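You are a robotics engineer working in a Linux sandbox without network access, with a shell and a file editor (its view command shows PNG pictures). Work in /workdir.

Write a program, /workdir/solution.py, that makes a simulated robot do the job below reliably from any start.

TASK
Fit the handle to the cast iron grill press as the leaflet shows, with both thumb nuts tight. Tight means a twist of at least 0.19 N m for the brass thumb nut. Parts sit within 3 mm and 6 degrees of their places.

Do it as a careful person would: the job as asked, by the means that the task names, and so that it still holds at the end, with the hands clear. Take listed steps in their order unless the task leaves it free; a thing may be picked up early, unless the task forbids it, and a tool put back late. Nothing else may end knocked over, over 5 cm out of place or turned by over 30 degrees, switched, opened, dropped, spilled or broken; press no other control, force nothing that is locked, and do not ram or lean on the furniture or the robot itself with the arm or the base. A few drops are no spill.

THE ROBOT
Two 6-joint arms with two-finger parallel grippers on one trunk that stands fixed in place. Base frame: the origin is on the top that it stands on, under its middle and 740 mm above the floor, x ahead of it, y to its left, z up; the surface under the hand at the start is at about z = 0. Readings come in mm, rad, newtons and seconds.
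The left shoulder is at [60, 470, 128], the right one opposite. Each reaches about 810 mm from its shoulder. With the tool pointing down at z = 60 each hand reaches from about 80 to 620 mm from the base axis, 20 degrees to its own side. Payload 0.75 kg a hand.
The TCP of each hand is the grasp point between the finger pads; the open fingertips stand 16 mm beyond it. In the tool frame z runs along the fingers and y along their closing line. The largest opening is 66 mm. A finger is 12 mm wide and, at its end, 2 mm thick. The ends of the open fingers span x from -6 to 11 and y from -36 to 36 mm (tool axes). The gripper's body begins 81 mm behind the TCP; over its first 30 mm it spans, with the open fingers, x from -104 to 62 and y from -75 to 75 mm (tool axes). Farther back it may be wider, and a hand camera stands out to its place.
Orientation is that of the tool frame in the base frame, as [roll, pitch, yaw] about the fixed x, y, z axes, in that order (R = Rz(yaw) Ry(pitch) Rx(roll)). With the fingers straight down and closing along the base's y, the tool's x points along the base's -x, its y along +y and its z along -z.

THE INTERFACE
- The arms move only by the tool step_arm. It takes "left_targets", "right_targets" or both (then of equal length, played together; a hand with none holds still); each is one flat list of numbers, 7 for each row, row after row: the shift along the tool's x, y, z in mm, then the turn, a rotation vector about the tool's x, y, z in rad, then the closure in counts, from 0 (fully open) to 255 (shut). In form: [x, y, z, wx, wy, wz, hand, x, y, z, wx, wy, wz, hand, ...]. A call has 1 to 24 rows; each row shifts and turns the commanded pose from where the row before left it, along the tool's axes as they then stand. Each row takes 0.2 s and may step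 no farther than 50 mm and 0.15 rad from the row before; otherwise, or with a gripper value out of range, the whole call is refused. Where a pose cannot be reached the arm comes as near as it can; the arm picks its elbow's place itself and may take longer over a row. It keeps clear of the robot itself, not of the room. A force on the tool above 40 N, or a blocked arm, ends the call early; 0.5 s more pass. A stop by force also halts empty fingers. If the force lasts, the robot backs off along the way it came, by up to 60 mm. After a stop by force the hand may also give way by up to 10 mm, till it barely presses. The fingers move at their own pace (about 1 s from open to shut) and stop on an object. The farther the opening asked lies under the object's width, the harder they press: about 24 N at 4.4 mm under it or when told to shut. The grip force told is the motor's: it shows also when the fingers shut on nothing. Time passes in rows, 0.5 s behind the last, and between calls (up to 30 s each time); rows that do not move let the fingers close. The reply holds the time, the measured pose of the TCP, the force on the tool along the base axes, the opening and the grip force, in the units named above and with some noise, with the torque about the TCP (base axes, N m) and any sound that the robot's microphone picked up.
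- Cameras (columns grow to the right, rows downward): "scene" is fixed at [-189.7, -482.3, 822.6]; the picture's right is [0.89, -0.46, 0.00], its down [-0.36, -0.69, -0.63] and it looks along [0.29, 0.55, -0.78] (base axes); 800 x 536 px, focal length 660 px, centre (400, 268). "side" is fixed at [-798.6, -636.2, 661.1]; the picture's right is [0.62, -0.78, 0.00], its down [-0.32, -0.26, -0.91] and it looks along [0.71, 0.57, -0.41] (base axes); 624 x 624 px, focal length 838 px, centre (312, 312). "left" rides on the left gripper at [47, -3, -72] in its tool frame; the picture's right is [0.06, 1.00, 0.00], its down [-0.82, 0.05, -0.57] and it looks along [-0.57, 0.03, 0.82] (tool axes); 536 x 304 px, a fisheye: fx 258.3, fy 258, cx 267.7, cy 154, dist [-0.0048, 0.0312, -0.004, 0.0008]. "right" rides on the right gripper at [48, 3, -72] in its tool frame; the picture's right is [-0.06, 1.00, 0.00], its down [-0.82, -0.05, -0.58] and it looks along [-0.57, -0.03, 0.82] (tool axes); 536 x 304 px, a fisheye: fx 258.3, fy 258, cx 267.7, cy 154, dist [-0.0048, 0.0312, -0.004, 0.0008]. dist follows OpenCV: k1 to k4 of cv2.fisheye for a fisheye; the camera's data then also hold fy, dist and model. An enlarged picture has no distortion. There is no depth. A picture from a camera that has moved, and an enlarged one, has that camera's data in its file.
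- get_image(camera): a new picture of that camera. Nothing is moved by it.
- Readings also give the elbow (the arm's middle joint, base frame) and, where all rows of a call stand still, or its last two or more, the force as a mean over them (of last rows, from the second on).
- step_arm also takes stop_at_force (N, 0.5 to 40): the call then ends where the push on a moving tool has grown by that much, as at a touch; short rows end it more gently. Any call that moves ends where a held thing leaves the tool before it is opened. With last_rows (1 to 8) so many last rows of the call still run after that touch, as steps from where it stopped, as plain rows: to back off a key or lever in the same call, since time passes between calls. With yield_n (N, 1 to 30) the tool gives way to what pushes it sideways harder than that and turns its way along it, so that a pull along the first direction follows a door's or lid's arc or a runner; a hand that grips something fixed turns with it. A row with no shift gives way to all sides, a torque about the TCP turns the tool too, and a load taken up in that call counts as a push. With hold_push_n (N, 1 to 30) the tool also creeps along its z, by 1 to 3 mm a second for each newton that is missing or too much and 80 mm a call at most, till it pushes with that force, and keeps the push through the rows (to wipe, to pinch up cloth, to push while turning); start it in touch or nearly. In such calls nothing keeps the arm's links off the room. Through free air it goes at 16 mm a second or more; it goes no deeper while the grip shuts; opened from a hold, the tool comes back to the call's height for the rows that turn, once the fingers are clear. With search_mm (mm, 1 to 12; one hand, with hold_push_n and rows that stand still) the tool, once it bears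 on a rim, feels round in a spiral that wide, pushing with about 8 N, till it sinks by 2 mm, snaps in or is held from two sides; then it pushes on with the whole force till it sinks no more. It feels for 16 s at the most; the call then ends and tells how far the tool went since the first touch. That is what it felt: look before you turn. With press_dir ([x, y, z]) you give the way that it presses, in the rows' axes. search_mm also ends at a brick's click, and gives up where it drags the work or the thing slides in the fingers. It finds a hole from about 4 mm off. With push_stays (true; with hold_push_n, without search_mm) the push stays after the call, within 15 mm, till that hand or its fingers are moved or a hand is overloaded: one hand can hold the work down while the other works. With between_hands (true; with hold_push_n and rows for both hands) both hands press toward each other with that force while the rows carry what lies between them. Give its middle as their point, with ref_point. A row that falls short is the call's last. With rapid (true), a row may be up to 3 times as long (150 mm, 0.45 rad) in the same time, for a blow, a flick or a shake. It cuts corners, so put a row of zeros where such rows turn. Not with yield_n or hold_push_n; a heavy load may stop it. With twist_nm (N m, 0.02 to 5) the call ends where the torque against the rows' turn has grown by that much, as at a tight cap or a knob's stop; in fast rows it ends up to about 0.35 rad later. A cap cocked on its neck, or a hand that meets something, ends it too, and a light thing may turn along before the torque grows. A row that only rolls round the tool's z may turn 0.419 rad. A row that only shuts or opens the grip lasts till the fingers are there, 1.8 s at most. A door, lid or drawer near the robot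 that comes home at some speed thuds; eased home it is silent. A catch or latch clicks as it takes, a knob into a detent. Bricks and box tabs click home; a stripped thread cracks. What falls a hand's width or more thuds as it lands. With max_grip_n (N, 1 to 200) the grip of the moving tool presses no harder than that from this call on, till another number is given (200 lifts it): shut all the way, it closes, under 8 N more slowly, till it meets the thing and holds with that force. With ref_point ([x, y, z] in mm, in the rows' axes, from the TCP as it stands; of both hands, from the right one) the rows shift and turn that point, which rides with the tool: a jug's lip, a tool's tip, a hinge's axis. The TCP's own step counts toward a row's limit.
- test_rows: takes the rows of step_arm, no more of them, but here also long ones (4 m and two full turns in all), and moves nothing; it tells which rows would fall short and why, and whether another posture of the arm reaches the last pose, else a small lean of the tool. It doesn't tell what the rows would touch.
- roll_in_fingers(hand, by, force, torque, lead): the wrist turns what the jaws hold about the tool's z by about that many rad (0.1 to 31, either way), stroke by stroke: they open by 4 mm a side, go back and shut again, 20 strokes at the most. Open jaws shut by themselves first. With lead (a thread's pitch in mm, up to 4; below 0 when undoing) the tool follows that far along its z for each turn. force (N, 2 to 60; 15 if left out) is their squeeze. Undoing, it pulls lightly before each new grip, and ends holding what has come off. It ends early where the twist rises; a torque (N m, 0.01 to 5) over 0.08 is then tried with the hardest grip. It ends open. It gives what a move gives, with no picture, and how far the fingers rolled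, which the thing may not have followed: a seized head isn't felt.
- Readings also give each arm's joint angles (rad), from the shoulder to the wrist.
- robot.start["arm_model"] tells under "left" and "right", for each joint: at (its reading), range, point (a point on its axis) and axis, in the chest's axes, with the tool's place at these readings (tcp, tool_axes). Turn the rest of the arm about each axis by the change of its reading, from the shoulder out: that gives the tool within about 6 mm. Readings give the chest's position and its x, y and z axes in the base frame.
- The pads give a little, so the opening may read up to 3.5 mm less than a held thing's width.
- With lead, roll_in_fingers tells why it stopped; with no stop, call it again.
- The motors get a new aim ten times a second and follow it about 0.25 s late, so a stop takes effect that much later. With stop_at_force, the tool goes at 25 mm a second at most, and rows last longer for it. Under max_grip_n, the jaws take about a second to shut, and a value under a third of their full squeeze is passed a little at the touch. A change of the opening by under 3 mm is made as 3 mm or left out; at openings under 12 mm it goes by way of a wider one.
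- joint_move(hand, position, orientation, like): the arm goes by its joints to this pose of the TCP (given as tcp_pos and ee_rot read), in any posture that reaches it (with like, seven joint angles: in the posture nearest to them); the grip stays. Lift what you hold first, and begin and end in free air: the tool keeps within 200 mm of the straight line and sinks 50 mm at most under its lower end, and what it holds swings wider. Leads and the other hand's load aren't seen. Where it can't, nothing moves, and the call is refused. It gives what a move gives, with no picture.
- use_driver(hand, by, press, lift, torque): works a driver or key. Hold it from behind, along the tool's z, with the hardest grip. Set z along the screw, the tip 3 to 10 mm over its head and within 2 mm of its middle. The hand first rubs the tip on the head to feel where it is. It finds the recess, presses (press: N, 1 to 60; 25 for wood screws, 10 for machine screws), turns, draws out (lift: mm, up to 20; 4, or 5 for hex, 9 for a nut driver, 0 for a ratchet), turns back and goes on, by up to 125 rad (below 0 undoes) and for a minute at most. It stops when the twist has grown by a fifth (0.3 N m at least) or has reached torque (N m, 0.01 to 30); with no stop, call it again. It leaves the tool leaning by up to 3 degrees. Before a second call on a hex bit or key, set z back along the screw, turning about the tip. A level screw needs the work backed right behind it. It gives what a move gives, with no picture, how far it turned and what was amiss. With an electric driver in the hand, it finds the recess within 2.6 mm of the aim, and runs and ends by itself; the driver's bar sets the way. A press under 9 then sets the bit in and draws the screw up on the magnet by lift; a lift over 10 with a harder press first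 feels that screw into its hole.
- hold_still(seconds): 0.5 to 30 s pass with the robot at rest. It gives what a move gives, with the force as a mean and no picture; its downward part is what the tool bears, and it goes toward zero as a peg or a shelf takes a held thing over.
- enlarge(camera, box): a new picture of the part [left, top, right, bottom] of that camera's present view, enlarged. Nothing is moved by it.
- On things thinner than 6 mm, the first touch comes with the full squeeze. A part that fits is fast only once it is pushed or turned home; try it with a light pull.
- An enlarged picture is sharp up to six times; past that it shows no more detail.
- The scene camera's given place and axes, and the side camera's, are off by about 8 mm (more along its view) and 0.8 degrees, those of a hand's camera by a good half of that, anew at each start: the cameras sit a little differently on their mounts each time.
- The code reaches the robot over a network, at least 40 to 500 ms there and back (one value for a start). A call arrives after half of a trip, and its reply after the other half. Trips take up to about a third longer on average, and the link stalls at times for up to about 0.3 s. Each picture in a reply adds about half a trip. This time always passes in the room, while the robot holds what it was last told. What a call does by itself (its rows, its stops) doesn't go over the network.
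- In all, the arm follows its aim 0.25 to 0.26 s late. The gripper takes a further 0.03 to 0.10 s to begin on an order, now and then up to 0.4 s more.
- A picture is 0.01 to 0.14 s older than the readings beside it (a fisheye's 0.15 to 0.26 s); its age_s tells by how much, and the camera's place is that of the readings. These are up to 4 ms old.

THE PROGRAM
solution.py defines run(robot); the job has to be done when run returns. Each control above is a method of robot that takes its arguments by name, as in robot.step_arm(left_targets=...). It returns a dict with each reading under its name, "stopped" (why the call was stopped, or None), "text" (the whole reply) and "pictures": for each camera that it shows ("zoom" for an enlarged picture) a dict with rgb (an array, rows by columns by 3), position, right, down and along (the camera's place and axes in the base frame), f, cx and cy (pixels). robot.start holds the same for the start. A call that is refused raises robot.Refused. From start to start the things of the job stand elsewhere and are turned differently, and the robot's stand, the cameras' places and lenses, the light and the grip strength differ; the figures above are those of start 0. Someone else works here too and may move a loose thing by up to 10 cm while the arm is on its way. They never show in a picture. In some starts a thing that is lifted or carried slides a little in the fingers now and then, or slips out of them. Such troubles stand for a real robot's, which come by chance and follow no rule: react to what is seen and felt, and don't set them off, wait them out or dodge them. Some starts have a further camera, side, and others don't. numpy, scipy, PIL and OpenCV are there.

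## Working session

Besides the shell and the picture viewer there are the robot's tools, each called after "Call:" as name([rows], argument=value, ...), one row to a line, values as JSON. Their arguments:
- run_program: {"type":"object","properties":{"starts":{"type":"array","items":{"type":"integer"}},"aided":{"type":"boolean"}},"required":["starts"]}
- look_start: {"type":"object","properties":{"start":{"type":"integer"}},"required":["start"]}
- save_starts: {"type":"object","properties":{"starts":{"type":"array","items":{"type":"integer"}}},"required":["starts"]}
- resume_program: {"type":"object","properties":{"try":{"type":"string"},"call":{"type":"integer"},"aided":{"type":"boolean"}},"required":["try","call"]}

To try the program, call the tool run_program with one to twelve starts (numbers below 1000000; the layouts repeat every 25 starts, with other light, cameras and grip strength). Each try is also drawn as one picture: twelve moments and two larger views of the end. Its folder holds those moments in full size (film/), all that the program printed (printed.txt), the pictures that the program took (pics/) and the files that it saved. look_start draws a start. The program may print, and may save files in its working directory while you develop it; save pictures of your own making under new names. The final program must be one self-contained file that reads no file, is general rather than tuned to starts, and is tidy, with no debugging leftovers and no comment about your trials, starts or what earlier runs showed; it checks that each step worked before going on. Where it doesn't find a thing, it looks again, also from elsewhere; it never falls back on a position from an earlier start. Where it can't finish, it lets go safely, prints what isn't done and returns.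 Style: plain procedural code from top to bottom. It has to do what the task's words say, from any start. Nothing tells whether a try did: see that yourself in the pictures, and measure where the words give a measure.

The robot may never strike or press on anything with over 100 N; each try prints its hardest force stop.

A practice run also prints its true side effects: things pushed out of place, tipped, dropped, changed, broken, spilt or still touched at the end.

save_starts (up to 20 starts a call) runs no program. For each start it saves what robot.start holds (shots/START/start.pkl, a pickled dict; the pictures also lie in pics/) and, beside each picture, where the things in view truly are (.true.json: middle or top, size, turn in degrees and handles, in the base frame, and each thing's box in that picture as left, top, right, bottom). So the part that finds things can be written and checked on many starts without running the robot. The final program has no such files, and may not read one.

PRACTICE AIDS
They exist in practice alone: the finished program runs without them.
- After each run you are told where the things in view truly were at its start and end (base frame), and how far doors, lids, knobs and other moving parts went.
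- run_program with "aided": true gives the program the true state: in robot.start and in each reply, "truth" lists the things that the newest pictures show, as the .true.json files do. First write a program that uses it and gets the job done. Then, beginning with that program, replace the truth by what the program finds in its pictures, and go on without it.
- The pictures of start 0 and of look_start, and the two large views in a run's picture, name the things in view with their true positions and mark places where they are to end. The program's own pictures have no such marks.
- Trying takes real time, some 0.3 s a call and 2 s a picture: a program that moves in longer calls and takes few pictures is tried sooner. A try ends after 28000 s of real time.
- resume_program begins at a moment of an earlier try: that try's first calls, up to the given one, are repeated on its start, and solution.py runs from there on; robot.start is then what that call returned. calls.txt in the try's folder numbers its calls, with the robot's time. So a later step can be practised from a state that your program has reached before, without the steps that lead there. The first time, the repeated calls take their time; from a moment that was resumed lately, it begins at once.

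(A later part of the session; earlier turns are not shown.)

```bash
cd /workdir; cat src/30_pictures.py src/40_table.py
```

```text
# ---------------------------------------------------------------- pictures

# One finger as its camera sees it, in the tool's frame, y from the pad outward.
FINGER_TIP = np.array([[12.3, 11.4, -4], [9.0, 0, 16.3], [-1.4, 0, 16.3], [-9.5, 2.05, -4]])
FINGER_SHADOW = np.array([[11, -1, 17.5], [-2, -1.5, 16.5], [-30, 6, -55], [-30, 20, -75], [15, 100, -62],
                          [21, 52, -36], [17, 25, -25], [15, 21, -20]])


def given_pose(picture):
    return from_axes(picture["position"], [picture["right"], picture["down"], picture["along"]])


def camera_on_tool(hand, state):
    error = state[SLOT[hand]][MOUNT]
    return pose(S.mount[hand][:3, 3] + error[:3], turn(error[3:]) @ S.mount[hand][:3, :3])


def camera_pose(view, state=None):
    if view.hand is None:
        return view.given
    state = S.state if state is None else state
    return true_pose(view.hand, view.q, state) @ camera_on_tool(view.hand, state)


def pixels(view, points):
    """Where points, given in the camera's own frame, show in the picture."""
    off = np.hypot(points[..., 0], points[..., 1])[..., None] + 1e-9
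    if view.dist is None:
        size = off / np.maximum(points[..., 2:], 1e-3)
    else:
        angle = np.minimum(np.arctan2(off, points[..., 2:]), 1.6)
        size = angle * np.polyval([*view.dist[::-1], 1], angle ** 2)
    return np.clip(points[..., :2] / off * size * view.focal + view.centre, -9999, 9999)


def project(view, points):
    return pixels(view, apply(inverse(camera_pose(view)), points))


def sample(image, uv):
    """The image's values at a grid of pixels; NaN outside it."""
    return cv2.remap(image, uv.astype(np.float32), None, cv2.INTER_LINEAR, borderValue=[np.nan] * 4)


def on_fingers(points, gap):
    """Points of one finger on both fingers."""
    return [(points + [0, gap / 2, 0]) * [1, side, 1] for side in (1, -1)]


def blank_out(view, corners):
    """Mark as unseen what lies behind a polygon given in the tool's frame."""
    border = np.linspace(corners, np.roll(corners, -1, 0), 8, axis=1).reshape(-1, 3)
    uv = pixels(view, apply(inverse(camera_on_tool(view.hand, S.state)), border))
    view.log[cv2.fillPoly(np.zeros(view.log.shape[:2], np.uint8), [uv.astype(np.int32)], 1) > 0] = np.nan


def blank_out_part(view, part):
    points, normals = outline(part.shape.half, part.shape.corner, 5)
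    low, high = (apply(part.pose, points + 1.5 * normals + UP * z) for z in (-1, part.shape.top + 1))
    for corners in (high, *np.stack([low, high, np.roll(high, 1, 0), np.roll(low, 1, 0)], 1)):
        blank_out(view, corners)


def shows(view, points):
    return np.isfinite(sample(view.log, project(view, points)[None])).all()


def make_view(picture, hand=None):
    view = SimpleNamespace(hand=hand, given=given_pose(picture), dist=picture.get("dist"),
                           focal=np.array([picture["f"], picture.get("fy", picture["f"])]),
                           centre=np.array([picture["cx"], picture["cy"]]) - 0.5)
    view.whole = np.log(cv2.GaussianBlur(picture["rgb"].astype(np.float32), (0, 0), 0.8) + 15)
    view.log = view.whole.copy()
    if hand:
        view.q = solve_joints(hand, view.given @ inverse(S.mount[hand]), S.joints[hand], true=False)[0]
        view.gap = finger_gap(hand)
        for finger in on_fingers(FINGER_SHADOW, view.gap):
            blank_out(view, finger)
        if hand in S.held:
            blank_out_part(view, S.held[hand])
    return view


def take(camera, box=None):
    """A picture, or a part of it enlarged. It is older than its readings, so the hand has to have come to rest."""
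    if camera not in HANDS:
        return make_view(call("get_image", camera=camera)["pictures"][camera])
    for _ in range(4):
        reply = call("enlarge", camera=camera, box=box) if box else call("get_image", camera=camera)
        view, before = make_view(reply["pictures"]["zoom" if box else camera], camera), tool_now(camera)
        S.joints[camera] = view.q
        creep = np.linalg.norm(apply(tool_now(camera) - before, UP * 80))
        if creep > 0.3: note("   creep", round(creep, 2))
        if creep < 0.8:
            break
    return view


def take_close(hand, centre, radius):
    """An enlarged picture round a place, as far as the hand's camera sees it."""
    lens = S.lens[hand]
    seen = apply(inverse(tool_now(hand) @ camera_on_tool(hand, S.state)), centre)
    rows, columns = lens.log.shape[:2]
    half = int(np.clip(lens.focal[0] * np.arctan2(radius, np.linalg.norm(seen)), 45, rows / 2))
    u, v = np.clip(pixels(lens, seen), half, [columns - half, rows - half]).astype(int).tolist()
    return take(hand, [u - half, v - half, u + half, v + half])


def find_edges(image, uv, normals, reach, least):
    """The offsets along the normals at which the image changes most steeply, and which of them count.

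    In a grey image only a rise counts, in a coloured one any change.
    """
    steps = np.arange(-reach - 3, reach + 3.1, 0.5)
    profile = sample(image, uv[:, None] + normals[:, None] * steps[:, None])
    seen = np.isfinite(profile).reshape(len(uv), -1).all(1)
    linear = np.nan_to_num(np.exp(profile))
    slope, rise = linear[:, 6:-2] - linear[:, 2:-6], np.nan_to_num(profile[:, 8:] - profile[:, :-8])
    if image.ndim == 3:
        slope, rise = np.linalg.norm(slope, axis=2), np.linalg.norm(rise, axis=2) / np.sqrt(3)
    steps = steps[4:-4]
    peak = np.zeros(slope.shape, bool)
    peak[:, 1:-1] = (slope[:, 1:-1] >= slope[:, :-2]) & (slope[:, 1:-1] > slope[:, 2:])
    merit = np.minimum(rise, 5 * least) * (peak & (rise > least)) * np.exp(-(steps / reach) ** 2)
    k, i = np.clip(merit.argmax(1), 1, len(steps) - 2), np.arange(len(uv))
    a, b, c = slope[i, k - 1], slope[i, k], slope[i, k + 1]
    offsets = steps[k] + 0.25 * np.clip((a - c) / (a - 2 * b + c - 1e-9), -1, 1)
    return offsets, seen & (merit[i, k] > 0), seen


def stamp(image, points, values):
    """At each pixel, the sum of the image's values at the points round it, each times its own value."""
    half = int(np.abs(points[:, :2]).max()) + 1
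    kernel = np.zeros((2 * half + 1,) * 2, np.float32)
    np.add.at(kernel, tuple(np.round(points[:, :2]).astype(int).T + half), values)
    return cv2.filter2D(image, -1, kernel, borderType=cv2.BORDER_CONSTANT)


def grain(image, blur):
    """At each pixel, how clearly an edge runs along a row or column, and along a diagonal."""
    down, across = (np.nan_to_num(ndimage.gaussian_filter(image, (blur, blur, 0), order, truncate=2.5))
                    for order in ((1, 0, 0), (0, 1, 0)))
    power = (down ** 2 + across ** 2).sum(2) + 3 * (0.015 / blur) ** 2
    return (down ** 2 - across ** 2).sum(2) / power, 2 * (down * across).sum(2) / power


def match(grains, points, normals, weights):
    """At each pixel, how well edges at these rows and columns round it run along the image's own."""
    angles = 2 * np.arctan2(normals[:, 1], normals[:, 0])
    return stamp(grains[0], points, weights * np.cos(angles)) + stamp(grains[1], points, weights * np.sin(angles))


def slide_edges(image, uv, normals, reach):
    """The offsets along the normals by which the edges, shifted as one, fit best."""
    inside = ((uv > 0) & (uv < image.shape[1::-1])).all(1)
    if not inside.any():
        return np.zeros(len(uv)), inside, inside
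    middle = uv[inside].mean(0)
    score = match(grain(np.atleast_3d(image), 1.5), (uv[inside] - middle)[:, ::-1], normals[inside, ::-1], 1)
    shifts = np.dstack(np.indices(score.shape)[::-1]) - middle
    best = (score * np.clip(3 - 3 * np.linalg.norm(shifts, axis=2) / reach, 0, 1) ** 0.3).argmax()
    return normals @ shifts.reshape(-1, 2)[best], inside, inside


def fit_edges(view, image, edges, place, belief, spread, guess, reaches, least, noise=1.0, roam=0):
    """Fit a model's edges to the picture, from a guess of its numbers x that may be roam pixels off.

    place(x) is the model's pose in the camera's frame; belief and spread are the mean and covariance
    of x beforehand. Tells x, its new spread, and the share and count of seen points that lie on an edge.
    """
    x, sigma = np.array(guess, float), np.sqrt(np.diag(spread))
    prior = np.linalg.inv(spread / np.outer(sigma, sigma))
    for reach in (0, *reaches) if roam else reaches:
        uv, along = pixels(view, apply(place(x), edges)).transpose(1, 0, 2)
        normals = unit(along - uv)[:, ::-1] * [-1, 1]
        if reach:
            offsets, found, seen = find_edges(image, uv, normals, reach, least)
        else:
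            offsets, found, seen = slide_edges(image, uv, normals, roam)
        J = np.array([((pixels(view, apply(place(x + 1e-3 * d), edges[:, 0])) - uv) * normals).sum(1) / 1e-3
                      for d in np.diag(sigma)]).T
        step, width = np.zeros(len(x)), max(0.6 * noise, reach / 3) if reach else 3
        for softness in (3, 2, 1, 1, 1) if reach else (1000,):
            weight = found / (1 + ((offsets - J @ step) / (width * softness)) ** 2) ** 2 / max(noise, width) ** 2
            information = J.T @ (J * weight[:, None]) + prior
            step = np.linalg.solve(information, J.T @ (weight * offsets) + prior @ ((belief - x) / sigma))
        x = x + step * sigma
    count = (found & (np.abs(offsets - J @ step) < 1.2 * noise)).sum()
    change = (x - belief) / sigma
    return SimpleNamespace(x=x, spread=np.linalg.inv(information) * np.outer(sigma, sigma), count=count,
                           share=count / max(seen.sum(), 1), surprise=np.sqrt(change @ prior @ change))


def tone(image, shape):
    """A grey image in which a shape is darker than the table: the trays by their colour."""
    return image[..., 2] - image[..., 0] if shape.name == "tray" else image.mean(2)


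def search(view, shape, centre, half):
    """Where a shape stands on the level through the centre: scores from 0 to 1 and poses, best first.

    Its edges have to run along edges of the picture, and its holes, or a solid shape as a whole, to be dark.
    """
    step = np.clip(shape.half[0] / 33, 1, 3)
    axis = np.arange(-half, half, step)
    grid = np.dstack([*np.meshgrid(axis, axis, indexing="ij"), np.full((len(axis),) * 2, shape.top)]) + centre
    image = sample(view.log, project(view, grid))
    grains, grey, seen = grain(image, 1), np.nan_to_num(tone(image, shape)), np.float32(np.isfinite(image[..., 0]))
    points, normals = outline(shape.half, shape.corner, step)
    dark, light, weights = points - 6 * normals, points + 6 * normals, np.full(len(points), 1 / len(points))
    if shape.holes:
        ring = outline((1, 1), 1, step / HOLE)[0]
        dark, light, holes = (np.vstack([ring * r + [x, 0, 0] for x in shape.holes]) for r in (1.6, 5.6, HOLE - 0.2))
        weights = np.r_[0.6 * weights, np.full(len(holes), 0.4 / len(holes))]
        points, normals = np.vstack([points, holes]), np.vstack([normals] + [ring] * len(shape.holes))
    turns = 1 if is_round(shape) else int(np.pi * max(shape.half) / step / 1.5)
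    best, yaws = np.zeros_like(grey), np.zeros_like(grey)
    for yaw in np.arange(turns) * np.pi / turns:
        R = turn(UP * yaw).T / step
        outer, inner = (stamp(grey, p @ R, 1) / (stamp(seen, p @ R, 1) + 0.01) for p in (light, dark))
        score = match(grains, points @ R, normals @ R, weights) * np.clip((outer - inner) / shape.contrast, 0, 1)
        yaws[score > best] = yaw
        best = np.maximum(best, score)
    peaks = np.argwhere((best == ndimage.maximum_filter(best, int(20 / step))) & (best > 0.1))
    found = [(best[i, j], flat_pose(*grid[i, j, :2], yaws[i, j], centre[2])) for i, j in peaks]
    return sorted(found, key=lambda item: -item[0])


def unhidden(edges, camera, shape, z):
    """The edges that a round shape's cross-section at this height doesn't hide from the camera."""
    points = edges[:, 0]
    share = (z - points[:, 2]) / (camera[2] - points[:, 2])
    crossing = points + share[:, None] * (camera - points)
    return edges[(share <= 0) | (np.hypot(*crossing[:, :2].T) > shape.corner)]


def part_edges(shape, seen):
    """The edges that show of a shape with this pose in the camera's frame; of a solid one, its silhouette."""
    camera, spacing = inverse(seen)[:3, 3], min(4, shape.half[1] / 6)
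    points, normals = outline(shape.half, shape.corner, spacing)
    near = ((camera - points) * normals).sum(1) > 0
    if not shape.holes:
        return rim(points, normals, np.where(near, shape.skirt, shape.top))
    ring, edges = outline((1, 1), 1, 0.22)[0], []
    for z, outward in ((shape.top - BEVEL, BEVEL), (shape.skirt, -BEVEL)):
        if unit(camera - UP * z)[2] * np.sign(outward) > 0.1:
            edges += [rim(points - BEVEL * normals, normals, z + outward), rim(points, normals, z)]
            edges += [rim(HOLE * ring + [x, 0, 0], ring, z + outward) for x in shape.holes if shape is not NUT or outward > 0]
        else:
            edges += [rim(points[near], normals[near], z)]
    count = int((shape.top - shape.skirt) * np.hypot(*unit(camera)[:2]) / spacing)
    if is_round(shape) and count > 1:
        sideways = shape.corner * unit(np.cross(UP, camera))
        edges += [line(foot + UP * (shape.skirt + 1), foot + UP * (shape.top - 1), count) for foot in (sideways, -sideways)]
    if shape is NUT:
        return np.vstack([unhidden(np.vstack(edges), camera, HUB, 1), unhidden(part_edges(HUB, seen), camera, NUT, NUT.skirt + 0.1)])
    return np.vstack(edges)


def in_line(camera, points, blocks):
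    """Which of the sight lines from the camera through these points meet a block."""
    met = np.zeros(points.shape[:-1], bool)
    for into, half in blocks:
        start, ends = apply(into, camera), apply(into, points)
        shares = np.stack([(side * (half + 1.5) - start) / (ends - start + 1e-9) for side in (1, -1)])
        met |= np.maximum(shares.min(0).max(-1), 0) < np.minimum(shares.max(0).min(-1), 1.02)
    return met


def search_fallen(view, shape, centre, half, step, known):
    """Where a part lies near a place on the floor, however it has fallen: scores from 0 to 1 and poses, best first.

    The edges of known blocks don't count, and those along the part count only together with those across it.
    """
    camera, level = camera_pose(view)[:3, 3], centre + UP * shape.half[1]
    reach = half + max(shape.half[0], shape.top / 2) + 8
    axis = np.arange(-reach, reach, step)
    grid = np.dstack([*np.meshgrid(axis, axis, indexing="ij"), np.zeros((len(axis),) * 2)])
    free = ~in_line(camera, grid + level, known)
    grains = [image * free for image in grain(sample(view.log, project(view, grid + level)), 1)]
    inside, found = np.abs(grid).max(2) <= half, []
    for T in (lying(shape, tilt, yaw * DEG) for tilt, yaws in RESTS[shape].items() for yaw in yaws):
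        rays = apply(T, part_edges(shape, inverse(pose(camera - centre)) @ T)) + centre - camera
        cast = (camera - level + rays * (level[2] - camera[2]) / rays[..., 2:]) / step
        points, normals = cast[:, 0], unit(np.cross(UP, cast[:, 1] - cast[:, 0]))
        weights = 1 / np.exp(-((points[:, None] - points) ** 2).sum(2) * (step / 2.5) ** 2).sum(1)
        across = np.abs(normals @ T[:3, 0]) > 0.7
        score = np.prod([np.maximum(match(grains, points, normals, group / (group.sum() + 1e-9)), 0) ** 0.5
                         for group in (weights * across, weights * ~across)], axis=0)
        peaks = np.argwhere((score == cv2.dilate(score, np.ones((15, 15)))) & (score > 0.25) & inside)
        found += [(score[i, j], shifted(T, centre + grid[i, j])) for i, j in peaks]
    return sorted(found, key=lambda item: -item[0])


def fit_part(view, image, shape, seen, spread, roam):
    """Fit a shape that is thought to have this pose in the camera's frame, but may be roam mm aside.

    The spread is along and about its own axes (mm, degrees). The fit's change leads to its true pose.
    """
    top = pose(UP * shape.top)

    def change(x):
        return top @ pose(x[:3], turn(x[3:] * DEG)) @ inverse(top)

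    scale = view.focal[0] / np.linalg.norm(apply(seen, UP * shape.top))
    reaches = (4, 3, 2, 2) if shape.holes else (14, 8, 4, 3)
    if spread[3] > 5:
        reaches = np.maximum(reaches, np.round(np.array([2, 1.2, 0.7, 0.5]) * scale))
    fit = fit_edges(view, image if shape.holes else tone(image, shape), part_edges(shape, seen),
                    lambda x: seen @ change(x), np.zeros(6), np.diag(np.square(spread)), np.zeros(6),
                    reaches, 0.04 if shape.holes else 0.15, noise=max(1, 0.12 * scale), roam=roam * scale)
    fit.change, fit.merit = change(fit.x), fit.count * (2.5 - 1.5 / max(fit.share, 0.2))
    return fit
# ---------------------------------------------------------------- what is in the way

def plate_pose():
    return flat_pose(*S.state[PLACE])


def seat(stud, z, plate=None):
    """The pose at a height on a stud (1 or -1, along the plate's x), or midway between the two (0)."""
    return (plate_pose() if plate is None else plate) @ pose([stud * HANDLE.holes[1], 0, z])


def block(T, half, low, high):
    return inverse(T @ pose(UP * (low + high) / 2)), np.r_[half, (high - low) / 2]


def leaflet_block(nearer=0):
    """Till the leaflet has been found, it is taken to stand right behind the plate."""
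    corners = apply(plate_pose(), outline(PLATE.half, PLATE.corner, 10)[0])
    foot, half = S.leaflet or (pose([corners[:, 0].max() + 20, 0, 0]), LEAFLET_WIDTH)
    return block(foot @ pose([-nearer, 0, 0], turn([0, -LEAFLET_SLOPE, 0])), (310, half), -150, 0)


def surroundings():
    """The robot's mast and the feet of its arms, the leaflet and the trays' walls, as blocks."""
    blocks = [block(np.eye(4), (48, 48), 0, 100), block(pose([-40, 0, 0]), (65, 30), 0, 600), leaflet_block()]
    blocks += [block(pose(S.arm[hand].points[0] * [1, 1, 0] - [45, 0, 0]), (125, 80), 0, 150) for hand in HANDS]
    for hand, T in S.trays.items():
        half = np.array(TRAYS[hand].half)
        for axis, side in product((0, 1), (1, -1)):
            along = np.arange(3) == axis
            wall = T @ pose(along * side * (half[axis] - TRAY_WALL / 2))
            blocks.append(block(wall, np.where(along[:2], TRAY_WALL / 2, half), 0, TRAYS[hand].top))
    return blocks


def loose_blocks(but=None):
    return [block(part.pose, part.shape.half, 0, part.shape.top) for part in S.loose if part is not but]


def on_plate():
    """The studs and what sits on them."""
    return ([block(seat(stud, 0), (2, 2), 0, STUD_TOP) for stud in (1, -1)]
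            + [block(seat(stud, z), shape.half, 0, shape.top) for shape, stud, z in S.mounted])


def things(but=None):
    """All that stands on the table."""
    return loose_blocks(but) + [block(plate_pose(), PLATE.half, 0, PLATE_FACE)] + on_plate() + surroundings()


def obstacles(but=None):
    """All that the gripper must keep clear of."""
    floors = [block(T, TRAYS[hand].half, 0, TRAY_FLOOR) for hand, T in S.trays.items()]
    return things(but) + floors + [block(np.eye(4), (2000, 2000), -100, 0)]


def distances(points, blocks):
    """From each point to the nearest block; below zero inside one."""
    beyond = np.array([np.abs(apply(into, points)) - half for into, half in blocks])
    return (np.linalg.norm(np.maximum(beyond, 0), axis=2) + np.minimum(beyond.max(2), 0)).min(0)


def clearance(tool, gap, blocks, stroke=0):
    """The room round the gripper at this pose and along each fingertip's stroke, beyond what is owed to errors."""
    finger = np.array([[x, y, 16 - back] for back in (0, 5, 11, 20, 32, 46, 60, 76)
                       for x in (-1.5 - 0.4 * back, 3.5, 9 + 0.17 * back)
                       for y in (np.linspace(-stroke, 2 + 0.47 * back, 5) if back < 6 else (0, 2 + 0.47 * back))])
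    wrist = list(product((-55, 55), (-55, 55), (-170, -240)))
    points = np.vstack(on_fingers(finger, gap) + [BODY, wrist])
    return (distances(apply(tool, points), blocks) - np.minimum(1 + 0.07 * (16 - points[:, 2]), 10)).min()


def viewpoint(hand, centre, yaw, lean, distance, ahead):
    """The free pose nearest to the wished one from which the camera sees a place, so many degrees off the tool's z."""
    blocks, camera = obstacles(), camera_on_tool(hand, S.state)[:3, 3]
    held = S.held.get(hand)
    changes = product((0, 25, -25, 50, -50, 90, -90), (0, 8, -8, 16, -16, 28, -28), (0, 12, -12, 25, -25), (0, 30, 70))
    for swing, tip, aside, back in sorted(changes, key=lambda c: np.linalg.norm(np.divide(c, (3, 1, 1, 3)))):
        R = pointing(yaw + swing * DEG, lean + tip * DEG)
        sight = unit(np.array([-np.tan(ahead * DEG), np.tan(aside * DEG), 1]))
        tool = pose(centre - R @ (sight * (distance + back) + camera), R)
        if held and (distances(shell(held.shape, tool @ held.pose), blocks).min() < 10
                     or in_line(camera, camera + 200 * sight, [block(held.pose, np.add(held.shape.half, 5), 0, held.shape.top)])):
            continue
        if waist_margin(hand, tool) > 3 and clearance(tool, OPEN, blocks) > 15 and reachable(hand, tool):
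            return tool
    return None


def go_to_look(hand, centre, yaw, lean, distance, ahead=20):
    tool = viewpoint(hand, centre, yaw, lean, distance, ahead)
    if tool is not None and hand not in S.held and S.grip[hand]:
        climb(hand)
        set_fingers(hand, OPEN)
    return tool is not None and travel(hand, tool)


# ---------------------------------------------------------------- calibration, plate and leaflet

def begin(robot):
    S.robot = robot
    S.chest = UP * robot.start["chest position"][2]
    S.state = np.zeros(41)
    S.spread = np.diag(np.r_[CALIBRATION_SPREAD, CALIBRATION_SPREAD, 1, 1, 1] ** 2)
    S.arm, S.joints, S.command, S.grip, S.lag, S.mount, S.lens, S.last_look = ({} for _ in range(8))
    for hand in HANDS:
        model = robot.start["arm_model"][hand]
        pick = {key: np.array(model[key], float)[JOINTS] for key in ("axis", "point", "at", "range")}
        S.arm[hand] = SimpleNamespace(axes=unit(pick["axis"]), points=pick["point"], rest=pick["at"],
                                      limits=pick["range"], tool=from_axes(model["tcp"], model["tool_axes"]))
        S.command[hand] = forward(hand, pick["at"])[0]
        S.mount[hand] = inverse(S.command[hand]) @ given_pose(robot.start["pictures"][hand])
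        S.lens[hand] = make_view(robot.start["pictures"][hand])
        S.grip[hand], S.lag[hand], S.last_look[hand] = 0, JOINT_LAG.copy(), pick["at"]
    take_readings(robot.start)
    S.working, S.leaflet, S.dropped, S.stopped = None, None, None, False
    S.trays, S.held, S.nut_height = {}, {}, {}
    S.loose, S.mounted, S.sought, S.tried, S.shunned = [], [], [], [], []
    S.cameras = [camera for camera in ("scene", "side", "right", "left") if camera in robot.start["pictures"]]


def forget(which, spread):
    """Drop what is known of some numbers of the state, but for this spread."""
    S.spread[which], S.spread[:, which] = 0, 0
    S.spread[which, which] = np.diag(np.square(spread))


def spot_plate(view):
    """Places (x, y, yaw) at which the plate may be in a picture, best first; each yaw the nearer to the known one."""
    known = S.state[PLACE][2]
    return [np.r_[T[:2, 3], known + (yaw_of(T) - known + np.pi / 2) % np.pi - np.pi / 2]
            for score, T in search(view, PLATE, np.array([200, 0, 0]), 300)[:3] if score > 0.25]


def allow_for_drift(view):
    """The joints' offsets change a little with the posture."""
    offsets = np.arange(len(S.state))[SLOT[view.hand]][OFFSET]
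    S.spread[offsets, offsets] += 0.002 ** 2 * np.abs(view.q - S.last_look[view.hand]).sum()
    S.last_look[view.hand] = view.q


def plate_in_camera(view, state):
    return inverse(camera_pose(view, state)) @ flat_pose(*state[PLACE])


def fit_plate(view, place, least=15):
    """Update the calibration and the plate's place from its outline, first taken to be at this place."""
    allow_for_drift(view)
    guess = np.r_[S.state[:PLACE.start], place]
    fit = fit_edges(view, tone(view.log, PLATE), part_edges(PLATE, plate_in_camera(view, guess)),
                    lambda x: plate_in_camera(view, x), S.state, S.spread, guess, (12, 8, 5, 3, 2, 2), 0.25)
    good = fit.share > 0.8 and fit.count > least and fit.surprise < 6
    hand = view.hand; note("plate", hand, good, round(fit.share, 2), fit.count, round(fit.surprise, 1), fit.x[SLOT[hand]][:6] / DEG, fit.x[SLOT[hand]][6:9], fit.x[38:40], round(fit.x[40] / DEG, 2))
    if good:
        S.state, S.spread = fit.x, fit.spread
    return good


def fit_stud(hand, stud):
    """Update the calibration and the plate's place from a close picture of a stud's tip."""
    view = take_close(hand, seat(stud, STUD_TOP - 4)[:3, 3], 20)
    allow_for_drift(view)
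    centre = np.array([stud * HANDLE.holes[1], 0, 0])
    camera = inverse(plate_in_camera(view, S.state))[:3, 3] - centre
    ring, sideways = outline((1, 1), 1, 0.2)[0], unit(np.cross(UP, camera))
    far = ring[ring @ camera < 3]
    edges = [rim(centre + 2 * ring, ring, STUD_TOP), rim(centre + 3 * far, far, STUD_TOP - 1)]
    edges += [line(foot + UP * (STUD_TOP - 2), foot + UP * (STUD_TOP - 12), 8)
              for foot in (centre + 3 * sideways, centre - 3 * sideways)]
    scale = view.focal[0] / np.linalg.norm(camera - UP * STUD_TOP)
    fit = fit_edges(view, view.log, np.vstack(edges), lambda x: plate_in_camera(view, x), S.state, S.spread,
                    S.state, (4, 3, 2), 0.04, noise=1.5, roam=4 * scale)
    good = fit.share > 0.65 and fit.count > 30 and fit.surprise < 6
    note("stud", stud, good, round(fit.share, 2), fit.count, round(fit.surprise, 1), apply(plate_in_camera(view, fit.x), centre + UP * STUD_TOP) - apply(plate_in_camera(view, S.state), centre + UP * STUD_TOP))
    if good:
        S.state, S.spread = fit.x, fit.spread
    return good


def fit_fingers(hand):
    """Update the camera's place on the tool from the outline of the fingertips."""
    view = take_close(hand, apply(tool_now(hand), [0, 0, 10]), 45)
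    edges = []
    for side, tip in zip((1, -1), on_fingers(FINGER_TIP, view.gap)):
        edges += [line(a + 0.1 * (b - a), b + 0.1 * (a - b), 8) for a, b in zip(tip[::side], tip[::side][1:])]
    fit = fit_edges(view, view.whole.mean(2), np.vstack(edges), lambda x: inverse(camera_on_tool(hand, x)),
                    S.state, S.spread, S.state, (20, 12, 6, 3), 0.25, noise=2.5)
    note("fingers", hand, round(fit.share, 2), fit.count, round(fit.surprise, 1), S.state[SLOT[hand]][6:9], fit.x[SLOT[hand]][6:9])
    if fit.share > 0.7 and fit.surprise < 6:
        S.state, S.spread = fit.x, fit.spread


def calibrate(hand):
    """Look at the plate from all round. Tells the pictures."""
    S.state[SLOT[hand]] = 0
    forget(SLOT[hand], CALIBRATION_SPREAD)
    looks, views = [(20, 25, 310), (-40, 5, 250), (-90, 0, 240), (60, 35, 250), (115, 20, 230), (170, -10, 260),
                    (5, 10, 220)], []
    for _ in range(len(looks) + 3):
        yaw, lean, distance = looks.pop(0)
        seen = go_to_look(hand, plate_pose()[:3, 3], SIDE[hand] * yaw * DEG, lean * DEG, distance)
        view = take(hand)
        places = spot_plate(view) if len(views) < 3 else [S.state[PLACE]]
        if seen and any(fit_plate(view, place, 40) for place in places):
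            views.append(view)
        else:
            looks.append((yaw + 15, lean, distance + 20))
        if not looks:
            break
    if len(views) < 6:
        raise Mishap("the pictures of the plate do not agree")
    return views


def find_leaflet(views):
    """The sloping plane ahead of the plate on which the pictures agree: the middle of its foot, and half its width."""
    greys = [view.log.mean(2) for view in views]
    prints = [np.clip(cv2.GaussianBlur(g, (0, 0), 1.5) - cv2.GaussianBlur(g, (0, 0), 4), -0.1, 0.1) for g in greys]
    cameras = [inverse(camera_pose(view)) for view in views]

    def agreement(foot, across=np.arange(-170, 170, 4.0)):
        across, up = np.meshgrid(across, np.arange(10, 150, 4.0))
        sheet = np.dstack([up * np.cos(LEAFLET_SLOPE), across, up * np.sin(LEAFLET_SLOPE)])
        seen = np.nan_to_num([sample(image, pixels(view, apply(camera @ flat_pose(*foot), sheet)))
                              for view, image, camera in zip(views, prints, cameras)])
        return (seen.sum(0) ** 2 - (seen ** 2).sum(0)).sum(0)

    x, y = S.state[PLACE][:2]
    x, y, yaw = max(product(x + np.arange(50, 260, 5), [y], np.arange(-21, 22, 3) * DEG), key=lambda f: agreement(f).sum())
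    foot = max(product(x + np.arange(-4, 5), [y], yaw + np.arange(-2, 3) * DEG), key=lambda f: agreement(f).sum())
    across = np.arange(-450, 450, 4.0)
    covered = np.convolve(np.maximum(agreement(foot, across), 0), np.ones(LEAFLET_WIDTH // 4), "same")
    low, high = across[covered > 0.995 * covered.max()][[0, -1]]
    return flat_pose(*foot) @ pose([0, (high + low) / 2, 0]), (high - low + LEAFLET_WIDTH) / 2 + 10
```

```bash
cd /workdir; cat src/50_parts.py src/60_plate.py
```

```text
# ---------------------------------------------------------------- the loose parts

def middle_of(part):
    return apply(part.pose, UP * part.shape.top / 2)


def is_upright(T):
    return T[2, 2] > 0.9999


def nearer_hand(point):
    return HANDS[int(point[1] < 0)]


def floor_under(point):
    """The point below on what a part would rest: the table, a tray, the plate or the handle on it."""
    floors = [(plate_pose(), PLATE, PLATE_FACE)] + [(T, TRAYS[hand], TRAY_FLOOR) for hand, T in S.trays.items()]
    floors += [(plate_pose(), HANDLE, NUT_SEAT)] * bool(point[2] > HANDLE_SEAT)
    heights = [z for T, shape, z in floors if (np.abs(apply(inverse(T), point)[:2]) < shape.half).all()]
    return np.r_[point[:2], max(heights, default=0)]


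def refit(view, shape, T, roam, tilt=0):
    """The pose of a part or tray on the table as a picture shows it, and how well it fits. It may tilt by some degrees."""
    spread = (3, 3, 3, tilt, tilt) if tilt else (4, 4, 1, 0.01, 0.01)
    fit = fit_part(view, view.log, shape, inverse(camera_pose(view)) @ T, (*spread, 0.01 if is_round(shape) else 3), roam)
    fit.share *= fit.count > 25
    return T @ fit.change, fit


def look_over(centre, distance, wanted=()):
    """Look at a place, and bring what is known of the tray and the upright parts there up to date."""
    hand, level, reach = nearer_hand(centre), centre * [1, 1, 0], 0.6 * distance
    if not go_to_look(hand, centre, 0, 20 * DEG, distance):
        return []
    view, shapes = take_close(hand, centre, 400), dict.fromkeys(PARTS[hand] + wanted)
    guesses = [T for score, T in search(view, TRAYS[hand], level, 250)[:1] if score > 0.4]
    for T in [S.trays[hand], *guesses] if hand in S.trays else guesses:
        T, fit = refit(view, TRAYS[hand], T, 0)
        if fit.share > 0.7:
            S.trays[hand] = flat_pose(*T[:2, 3], yaw_of(T))
            break
    for shape, stud, z in S.mounted:
        blank_out_part(view, SimpleNamespace(shape=shape, pose=inverse(tool_now(hand)) @ seat(stud, z)))
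    taken, found = [leaflet_block()] + [block(seat(stud, 0), (8, 8), -10, 99) for stud in (1, -1)], []
    for shape in shapes:
        for score, T in search(view, shape, level + 2 * UP, reach + 20)[:6]:
            if score > 0.45 and distances(shell(shape, T), taken).min() > -3:
                T, fit = refit(view, shape, pose(floor_under(T[:3, 3]), T[:3, :3]), 4)
                if score + fit.share > 1.3:
                    found.append(SimpleNamespace(shape=shape, pose=T, score=score + fit.share))
                    taken.append(block(T, shape.half, -10, 99))

    def gone(part):
        in_view = np.abs(part.pose[:3, 3] - level).max() < reach and shows(view, shell(part.shape, part.pose))
        return part.shape in shapes and (in_view and is_upright(part.pose) or distances([middle_of(part)], taken)[0] < 3)

    S.loose = found + [part for part in S.loose if not gone(part)]
    note("look", hand, centre[:2], [(p.shape.name, p.pose[:3, 3].round(1).tolist(), round(float(p.score), 2)) for p in found], len(S.loose), S.trays[hand][:2, 3] if hand in S.trays else None)
    return found


def suspects(shape, centre):
    """Places round the one just looked over at which a fallen part may lie, the likeliest first."""
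    view, known = take_close(nearer_hand(centre), centre, 400), loose_blocks() + on_plate() + surroundings()
    tiles = [centre * [1, 1, 0] + [x, y, 2] for x, y in product((-140, 0, 140), repeat=2)]
    tiles += [seat(0, NUT_SEAT)[:3, 3]] * (shape is NUT)
    hits = [(score, apply(T, UP * shape.top / 2)) for tile in tiles
            for score, T in search_fallen(view, shape, tile, 70, max(1.5, shape.half[0] / 30), known)]
    lettered = [block(plate_pose(), (65, 42), 0, 30)]
    hits = [(score - 0.2 * (distances([place], lettered)[0] < 0), place) for score, place in hits
            if place[2] < HANDLE_SEAT or floor_under(place)[2] == NUT_SEAT]
    places = []
    for score, place in sorted(hits, key=lambda hit: -hit[0]):
        if score > 0.4 and all(np.linalg.norm(place - other) > 25 for other in places):
            places.append(place)
            note("  suspect", round(float(score), 2), place)
    return places


def confirm(shape, place):
    """The part that a closer look shows upright at this place, if any."""
    return next((part for part in look_over(place, 170 + 1.5 * shape.half[0], (shape,))
                 if part.shape is shape and np.linalg.norm(middle_of(part) - place) < 20), None)


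def fit_fallen(views, shape, place):
    """The pose near a place at which a part fits these pictures best, in whatever way it lies; and the merit."""
    def fitted(T, order, roam):
        merits = []
        for view in order + views:
            T, fit = refit(view, shape, T, roam * (len(merits) < len(order)), tilt=8)
            merits.append(fit.merit)
        return SimpleNamespace(pose=T, merit=sum(merits[len(order):]))

    fits = [fitted(T, [view] + views, roam) for view in views for roam in (0, 4)
            for _, T in search_fallen(view, shape, floor_under(place), 22, max(0.6, shape.half[0] / 60), [])[:4]]
    middle = pose(UP * shape.top / 2)
    for shake in np.random.default_rng(0).normal(size=(30 * bool(fits), 2, 3)):
        best = max(fits, key=lambda fit: fit.merit).pose
        fits.append(fitted(best @ middle @ pose(1.5 * shake[0], turn(5 * DEG * shake[1])) @ inverse(middle), views, 0))
    return max(fits, key=lambda fit: fit.merit, default=SimpleNamespace(pose=np.eye(4), merit=0))


def examine(shape, place):
    """The part that close looks from two sides show at this place, in whatever way it lies; None if there is none."""
    hand, views, swing = nearer_hand(place), [], (0, 25, -25)[len(S.sought) % 3]
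    for yaw, lean in ((swing, 20), (swing + 50, -10)):
        if go_to_look(hand, place, SIDE[hand] * yaw * DEG, lean * DEG, 145 + 1.5 * shape.half[0]):
            views.append(take_close(hand, place, shape.half[0] + 38))
    S.loose = [part for part in S.loose if np.linalg.norm(middle_of(part) - place) > (20 if part.shape is shape else 8)]
    fit = fit_fallen(views, shape, place)
    T = fit.pose
    note("examine", shape.name, place, round(fit.merit), apply(T, UP * shape.top / 2), round(np.degrees(np.arccos(T[2, 2]))))
    if fit.merit < 25:
        return None
    askew, middle = (np.arccos(T[2, 2]) + np.pi / 4) % (np.pi / 2) - np.pi / 4, apply(T, UP * shape.top / 2)
    if abs(askew) < (3 if shape is HANDLE else 8) * DEG:
        T = pose(middle, turn(askew * unit(np.cross(T[:3, 2], UP)))) @ shifted(T, -middle)
    if is_round(shape):
        T = T @ flat_pose(0, 0, np.arctan2(T[2, 1], T[2, 0]))
    points = shell(shape, T)
    foot = points[points[:, 2] < points[:, 2].min() + 1].mean(0)
    sink = points[:, 2].min() - BEVEL * abs(T[2, 2]) - floor_under(foot)[2]
    S.loose.append(SimpleNamespace(shape=shape, pose=shifted(T, -UP * sink * (abs(sink) < 4)), score=2))
    return S.loose[-1]


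def search_spots(hand):
    return [np.array([x, SIDE[hand] * y, 0.0]) for x, y in
            ((120, 210), (210, 170), (40, 220), (120, 90), (210, 10), (130, 330), (300, 220), (-40, 170), (300, 350),
             (190, -130), (80, -130), (130, -260))]


def find(shape):
    """A loose part of this shape, as seen just now from close by. After a failed attempt it may lie in any way."""
    fallen = S.sought.count(shape) > sum(other is shape for other, _, _ in S.mounted)
    S.sought.append(shape)
    spots, S.dropped, checked = [S.dropped] + search_spots(HANDS[shape is NUT]), None, []
    for spot in spots:
        places = []
        if spot is not None:
            look_over(spot, 330, (shape,))
            places = suspects(shape, spot) if fallen and S.working == nearer_hand(spot) else []
        places = [place for place in places if all(np.linalg.norm(place - other) > 15 for other in checked)][:3]
        checked += places
        known = sorted((part for part in S.loose if part.shape is shape), key=lambda part: -part.score)[:3]
        for place in places + [middle_of(part) for part in known]:
            part = examine(shape, place) if fallen else confirm(shape, place)
            if part:
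                return part
    raise Mishap(f"no {shape.name} was found")


# ---------------------------------------------------------------- grips

def grips(shape, leans):
    """Poses of the tool in a part's own frame, each with what speaks against it.

    Each puts a point of the pads on a point of the part, so far along it and so deep below its top.
    """
    choices = {STANDOFF: [(0, 9, (3, 6), 0), (0, 11, (5.5, 12), 1), (0, 11, (2, 12), 1)],
               HANDLE: [(x, depth, (3.5, 10), abs(x) / 20 + (7 - depth) / 3)
                        for x in (0, 12, -12, 24, -24) for depth in (7, 4)],
               NUT: [(0, 4.3, (2.5, 11), 0), (0, 3, (3, 13), 0.8), (0, 6.5, (6, 13), 1), (0, 6.5, (1.5, 13), 1),
                     (0, 2.5, (1, 15.5), 2), (0, 2.5, (6.5, 15.5), 2)],
               STUD: [(0, 44, (3, 8), 0)]}
    for lean, (x, depth, pad, cost) in product(leans, choices[shape]):
        R = pointing(0, lean * DEG)
        yield pose([x, 0, shape.top - depth] - R @ [pad[0], 0, pad[1]], R), cost


def end_grips(shape):
    """The grips on the two faces that have the holes."""
    for yaw, (pad, cost) in product((0, np.pi), (((3.5, 12), 0.5), ((3.5, 16), 1), ((-1, 14), 1.5), ((8, 14), 1.5))):
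        R = turn([-np.pi / 2, 0, 0]) @ pointing(yaw)
        yield pose([0, shape.half[1] - 8, shape.top / 2] - R @ [pad[0], 0, pad[1]], R), cost


def symmetries(shape):
    """The ways to turn a part into itself."""
    ends = [np.eye(4)] + [pose(UP * shape.top, turn([np.pi, 0, 0]))] * (shape in (STANDOFF, HANDLE))
    return np.array([end @ flat_pose(0, 0, yaw * DEG) for end in ends for yaw in range(0, 360, 15 if is_round(shape) else 180)])


def slants(shape, T, grip):
    """For each of a part's symmetries, by how many degrees the tool would slant."""
    return np.arccos(np.clip(-(T @ symmetries(shape) @ grip)[:, 2, 2], -1, 1)) / DEG


def stance(hand, shape, T, grip, blocks, spares=(7, 4.5, 3), tip=3):
    """The best way to have the open fingers round a part at pose T. The handle may be tipped by some degrees.

    Tells the room, the merit, the tool's pose, the gap, and how the part is turned from T as the tool has it.
    """
    ways = []
    for lie, slant in zip(T @ symmetries(shape), slants(shape, T, grip)):
        if slant > MOST_SLANT:
            continue
        change = tipped(hand, lie @ grip, apply(T, UP * 0.6 * shape.top), T[:3, 0], 0 if is_round(shape) else tip)
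        tool = change @ lie @ grip
        waist = waist_margin(hand, tool)
        cost = (0.3 * abs(yaw_and_lean(tool)[0]) + slant / 60 + 3 * abs(tool[2, 1]) + stretch(hand, tool) / 50
                + 27 * np.linalg.norm(change[2, :2])
                + 3 * sum(np.linalg.norm((tool - other) * [30, 30, 30, 1]) < 12 for other in S.shunned))
        for spare in spares if waist > 1 else ():
            gap = span(shape, grip) + 2 * spare
            room = min(waist / 2, clearance(tool, gap, blocks, spare - 2), spare - 1.5)
            ways.append(SimpleNamespace(room=room, merit=min(room, 4) - cost - 10 * (room < 0), tool=tool, gap=gap,
                                        grip=grip, turned=(inverse(T) @ change @ lie)[:3, :3]))
            if room >= min(spare - 1.5, 4):
                break
    for way in sorted(ways, key=lambda way: -way.merit)[:24]:
        if way.room > -5 and reachable(hand, way.tool) and reachable(hand, shifted(way.tool, UP * 100)):
            return way
    return SimpleNamespace(room=-np.inf, merit=-np.inf)


def plan(hand, part, start, goal):
    """The best way to take a part at one pose so that it can be set down at another; None if there is none."""
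    shape, blocks, best, merit = part.shape, obstacles(but=part), None, -np.inf
    leans = [*range(-30, 31, 6), *(() if is_upright(start) or shape is HANDLE else TURNING_LEANS)]
    choices = [(cost, [slants(shape, T, grip).min() for T in (start, goal)], grip) for grip, cost in grips(shape, leans)]
    for cost, slant, grip in sorted(choices, key=lambda choice: choice[0] + sum(choice[1]) / 60):
        if max(slant) > MOST_SLANT or merit > 6.9 - cost - sum(slant) / 60:
            continue
        taking = stance(hand, shape, start, grip, blocks, tip=8)
        if taking.room > 0 and taking.merit + 3 - cost > merit:
            setting = stance(hand, shape, goal, grip, blocks, (4.5,))
            if setting.room > 0 and taking.merit + setting.merit - cost > merit:
                best, merit = taking, taking.merit + setting.merit - cost
    return best


def measure_held(hand):
    """Find how the part really sits in the fingers."""
    part = S.held[hand]
    view = take_close(hand, apply(tool_now(hand) @ part.pose, UP * part.shape.top), 1.2 * part.shape.half[0] + 15)
    seen = inverse(camera_on_tool(hand, S.state)) @ part.pose
    best = SimpleNamespace(count=0, share=0)
    for tilt, slide in ((0, 0), (0, 4), (0, -4), (12, 0), (-12, 0), (0, 9), (25, 0), (-25, 0)):
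        guess = pose(UP * (part.shape.top - slide), turn([0, tilt * DEG, 0])) @ pose(-UP * part.shape.top)
        fit = fit_part(view, view.whole, part.shape, seen @ guess, (3, 0.7, 2, 0.5, 4, 0.5), 7)
        if fit.count > best.count:
            best, change = fit, guess @ fit.change
        if best.share > 0.75:
            break
    note("held", round(best.share, 2), best.count, tilt, slide, best.x, finger_gap(hand))
    if best.share < 0.5:
        raise Mishap(f"the {part.shape.name} is not seen in the fingers as it should be")
    part.pose = part.pose @ change


def pick(hand, part, way):
    """Look at a part once more from just above it, and take it up."""
    shape, centre, upright = part.shape, apply(inverse(way.tool), middle_of(part)), is_upright(part.pose)
    set_fingers(hand, way.gap)
    travel(hand, shifted(way.tool, UP * 28 - 17 * way.tool[:3, 2]))
    view = take_close(hand, apply(part.pose, UP * 0.75 * shape.top), 1.2 * shape.half[0] + 22)
    T, fit = refit(view, shape, part.pose, 7, 0 if upright else 2)
    note("pick", shape.name, round(way.room, 1), round(way.merit, 1), np.degrees(yaw_and_lean(way.tool)), way.gap, round(fit.share, 2), fit.x)
    if fit.share < 0.5:
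        raise Mishap(f"the {shape.name} is no longer where it was")
    tool = T @ inverse(part.pose) @ way.tool
    part.pose, close = T, tolerances(0.8, 1.2 if upright else 0.8, 1, 1.5)
    move(hand, shifted(tool, UP * 24), pace=8)
    settle(hand, shifted(tool, UP * 24), centre, close)
    S.shunned.append(tool)
    if not move(hand, tool, pace=6) or settle(hand, tool, centre, close, tries=4) > 3:
        raise Mishap(f"the fingers did not get down round the {shape.name}")
    note("  down", pose_error(hand, tool, centre))
    set_fingers(hand, 0)
    if not holds(hand, shape, way.grip):
        raise Mishap(f"the fingers did not shut on the {shape.name} as they should")
    S.shunned.pop()
    S.held[hand] = SimpleNamespace(shape=shape, pose=inverse(way.grip), origin=tool @ inverse(way.grip))
    S.loose = [other for other in S.loose if other is not part]
    rise(hand, 40)


def let_go(hand):
    S.held.pop(hand, None)
    set_fingers(hand, finger_gap(hand) + 10)


def free_spots(hand, part, tilt):
    """Poses nearby at which a part would rest at this tilt, clear of all else and within easy reach; best first."""
    blocks, shape = things(but=part), part.shape

    def merit(T):
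        room = distances(shell(shape, T), blocks).min()
        return min(room, margin_above(hand, T), 80 if tilt else 28) - np.linalg.norm((T - part.pose) * [30, 30, 30, 1]) / 20

    yaws = [0] if is_round(shape) else yaw_of(part.pose) + np.array([0, 30, -30, 60, -60, 90]) * DEG
    spots = sorted((pose(floor_under([x, SIDE[hand] * y, 0]), turn(UP * yaw))
                    for x, y, yaw in product(range(130, 320, 12), range(120, 400, 12), yaws)), key=merit, reverse=True)
    for _ in range(6):
        for yaw in range(0, 360, 45) if tilt else [0]:
            yield spots[0] @ lying(shape, tilt, yaw * DEG)
        spots = [T for T in spots if np.linalg.norm((T - spots[0])[:2, 3]) > 40]


def put_down(hand, goal):
    """Lay the held part down at a free place."""
    part = S.held[hand]
    way = stance(hand, part.shape, goal, inverse(part.pose), obstacles(), (4.5,))
    tool = way.tool if way.room > -np.inf else goal @ inverse(part.pose)
    note("put", goal[:3, 3], round(way.room, 1), np.degrees(yaw_and_lean(tool)))
    travel(hand, shifted(tool, UP * 15))
    settle(hand, shifted(tool, UP * 15), middle_of(part), tolerances(2, 1, 1, 3))
    move(hand, shifted(tool, UP * -0.5), pace=3)
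    let_go(hand)
    S.loose.append(SimpleNamespace(shape=part.shape, pose=goal, score=3))
    move(hand, tool_now(hand) @ pose([0, 0, -20]), pace=6)
    rise(hand, 30)


def plan_aside(hands, part, goal):
    """How to stand or lay a part where it is easier to grip for its goal: the hand, the way and the new pose.

    Where nothing else will do, the fingers may brush what is beside the part.
    """
    shape, blocks, plans = part.shape, obstacles(but=part), []
    least = -1.5 if sum(other.shape is shape for other in S.loose) > 1 else -4.5
    leans = [side * lean for side in (1, -1) for lean in (0, 10, 20, 30, *TURNING_LEANS, 64, 77, 90)]
    choices = [*grips(shape, leans + [180 - lean for lean in leans] * is_round(shape)), *end_grips(shape)]
    for tilt, hand in product(SET_DOWN[shape], hands):
        ways = [(cost, stance(hand, shape, part.pose, grip, blocks, tip=18)) for grip, cost in choices
                if slants(shape, lying(shape, tilt, 0), grip).min() < MOST_SLANT]
        ways = [way for _, way in sorted(ways, key=lambda item: item[0] - item[1].merit) if way.room > least][:6]
        for way, spot in product(ways, free_spots(hand, part, tilt) if ways else ()):
            onward = pose(floor_under(spot[:3, 3])) if tilt else goal
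            if (stance(hand, shape, spot, way.grip, blocks, (4.5,)).room > 0
                    and (tilt not in (0, 90) or plan(hand, part, spot, onward))):
                plans.append((hand, way, spot))
                break
        if plans and plans[-1][1].room > 0.8:
            break
    if not plans:
        part.score = 0
        raise Mishap(f"there is no way to grip the {shape.name}")
    return max(plans, key=lambda choice: choice[1].room)


def fetch(shape, goal):
    """Get a part into the fingers so that it can be set at the goal. Tells the hand."""
    for _ in range(5):
        part = find(shape)
        side = middle_of(part)[1]
        hands = sorted((hand for hand in HANDS if SIDE[hand] * side > -140), key=lambda hand: -SIDE[hand] * side)
        for hand in hands:
            way = plan(hand, part, part.pose, goal)
            if way:
                pick(hand, part, way)
                return hand
        hand, way, spot = plan_aside(hands, part, goal)
        note("stage", hand, round(np.degrees(np.arccos(spot[2, 2]))), spot[:3, 3])
        pick(hand, part, way)
        put_down(hand, spot)
    raise Mishap(f"the {shape.name} could not be gripped for its place")


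# ---------------------------------------------------------------- the plate

def find_plate(hand):
    """Look for the plate from farther off, wherever it now is."""
    for yaw, distance in ((10, 300), (-50, 330), (60, 380)):
        forget(PLACE, (100, 100, 1))
        go_to_look(hand, plate_pose()[:3, 3], SIDE[hand] * yaw * DEG, 20 * DEG, distance)
        view = take(hand)
        if any(fit_plate(view, place, 40) for place in spot_plate(view)):
            return
    raise Mishap("the plate was not found again")


def look_at_stud(hand, stud, tool):
    """Measure the plate from just above a stud, with the tool turned as it is to be."""
    go_to_look(hand, seat(stud, STUD_TOP)[:3, 3], *yaw_and_lean(tool), 150, ahead=12)
    return fit_plate(take(hand), S.state[PLACE])


def sight(hand, studs, tool):
    """Measure the plate and these studs' tips."""
    forget(PLACE, (2, 2, 0.5 * DEG))
    for stud in studs:
        look_at_stud(hand, stud, tool)
        if not fit_stud(hand, stud):
            find_plate(hand)
            raise Mishap("a stud is not where it was")


def margin_above(hand, T):
    return waist_margin(hand, pose(T[:3, 3], pointing(0)))


def best_hand(T):
    return max(HANDS, key=lambda hand: margin_above(hand, T))


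def shortfall(place):
    """By how many mm the plate would stand too near the robot for the nuts to be turned and the handle to be set."""
    plate = flat_pose(*place)
    nuts = [6 - margin_above(best_hand(T), T) for T in (seat(1, 0, plate), seat(-1, 0, plate))]
    handle = 3 - max(waist_margin("left", plate @ pose(rotation=pointing(0, lean * DEG))) for lean in (15, -15))
    return np.linalg.norm(np.maximum([*nuts, handle / 2], 0))


def pulls(place, stud, blocks):
    """The lengths by which a stud may be pulled ahead, each with the plate's place after it."""
    def room(place):
        return distances(shell(PLATE, flat_pose(*place)), blocks).min()

    least, arm = min(room(place), 6), stud * HANDLE.holes[1]
    for length in range(0, 46, 3):
        yield length, place
        across = np.array([-np.sin(place[2]), np.cos(place[2])])
        spin = arm * across[0] / (arm ** 2 + PLATE_GYRATION ** 2)
        place = place + 3 * np.r_[[1, 0] - spin * arm * across, spin]
        if room(place) < least or np.hypot(*(place - S.origin)[:2]) > 46 or abs(place - S.origin)[2] > 22 * DEG:
            return


def plan_pull():
    """The stud and the length of the first of the two pulls that help most; None if none would help."""
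    place, blocks = S.state[PLACE], loose_blocks() + surroundings()
    plans = [(shortfall(end) + 0.02 * (first + second), stud, first) for stud in (1, -1)
             for first, between in pulls(place, stud, blocks) if first > 3
             for second, end in pulls(between, -stud, blocks)]
    return min(plans)[1:] if plans and min(plans)[0] < shortfall(place) - 2.5 else None


def pull(stud, length):
    """Take a stud in the fingers and slide it ahead on the table."""
    hand, blocks = best_hand(seat(stud, 0)), obstacles() + [leaflet_block(nearer=length)]
    way = max((stance(hand, STUD, seat(stud, 0), grip, blocks, (9,)) for grip, _ in grips(STUD, range(-30, 31, 6))),
              key=lambda way: way.merit)
    if way.room < 0:
        return
    grip = inverse(seat(stud, 0)) @ way.tool
    sight(hand, (stud,), way.tool)
    tool = seat(stud, 0) @ grip
    note("pull", hand, stud, length, round(way.room, 1), np.degrees(yaw_and_lean(tool)))
    set_fingers(hand, way.gap)
    move(hand, shifted(tool, UP * 65), pace=10)
    settle(hand, shifted(tool, UP * 65), np.zeros(3), tolerances(1.5, 3, 1.5, 3), tries=3)
    if move(hand, tool, pace=8):
        set_fingers(hand, 0)
        lead = 7
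        while holds(hand, STUD) and lead < 17:
            move(hand, shifted(tool, [length + lead, 0, 0]), pace=2)
            short = tool[0, 3] + length - tool_now(hand)[0, 3]
            note("  pulled", lead, finger_gap(hand), pose_error(hand, shifted(tool, [length, 0, 0]), np.zeros(3))[:3], S.reply[hand + "_force"])
            if short < 2:
                break
            lead += short
        set_fingers(hand, way.gap)
    climb(hand)
    find_plate(hand)


def bring_within_reach():
    """Slide the plate ahead, a stud at a time and as little as will do, till the hands can work from above."""
    for _ in range(5):
        best = plan_pull()
        note("reach", round(shortfall(S.state[PLACE]), 1), S.state[PLACE] - S.origin, best, [round(margin_above(best_hand(seat(s, 0)), seat(s, 0))) for s in (1, -1)])
        if best is None:
            return
        pull(*best)
```

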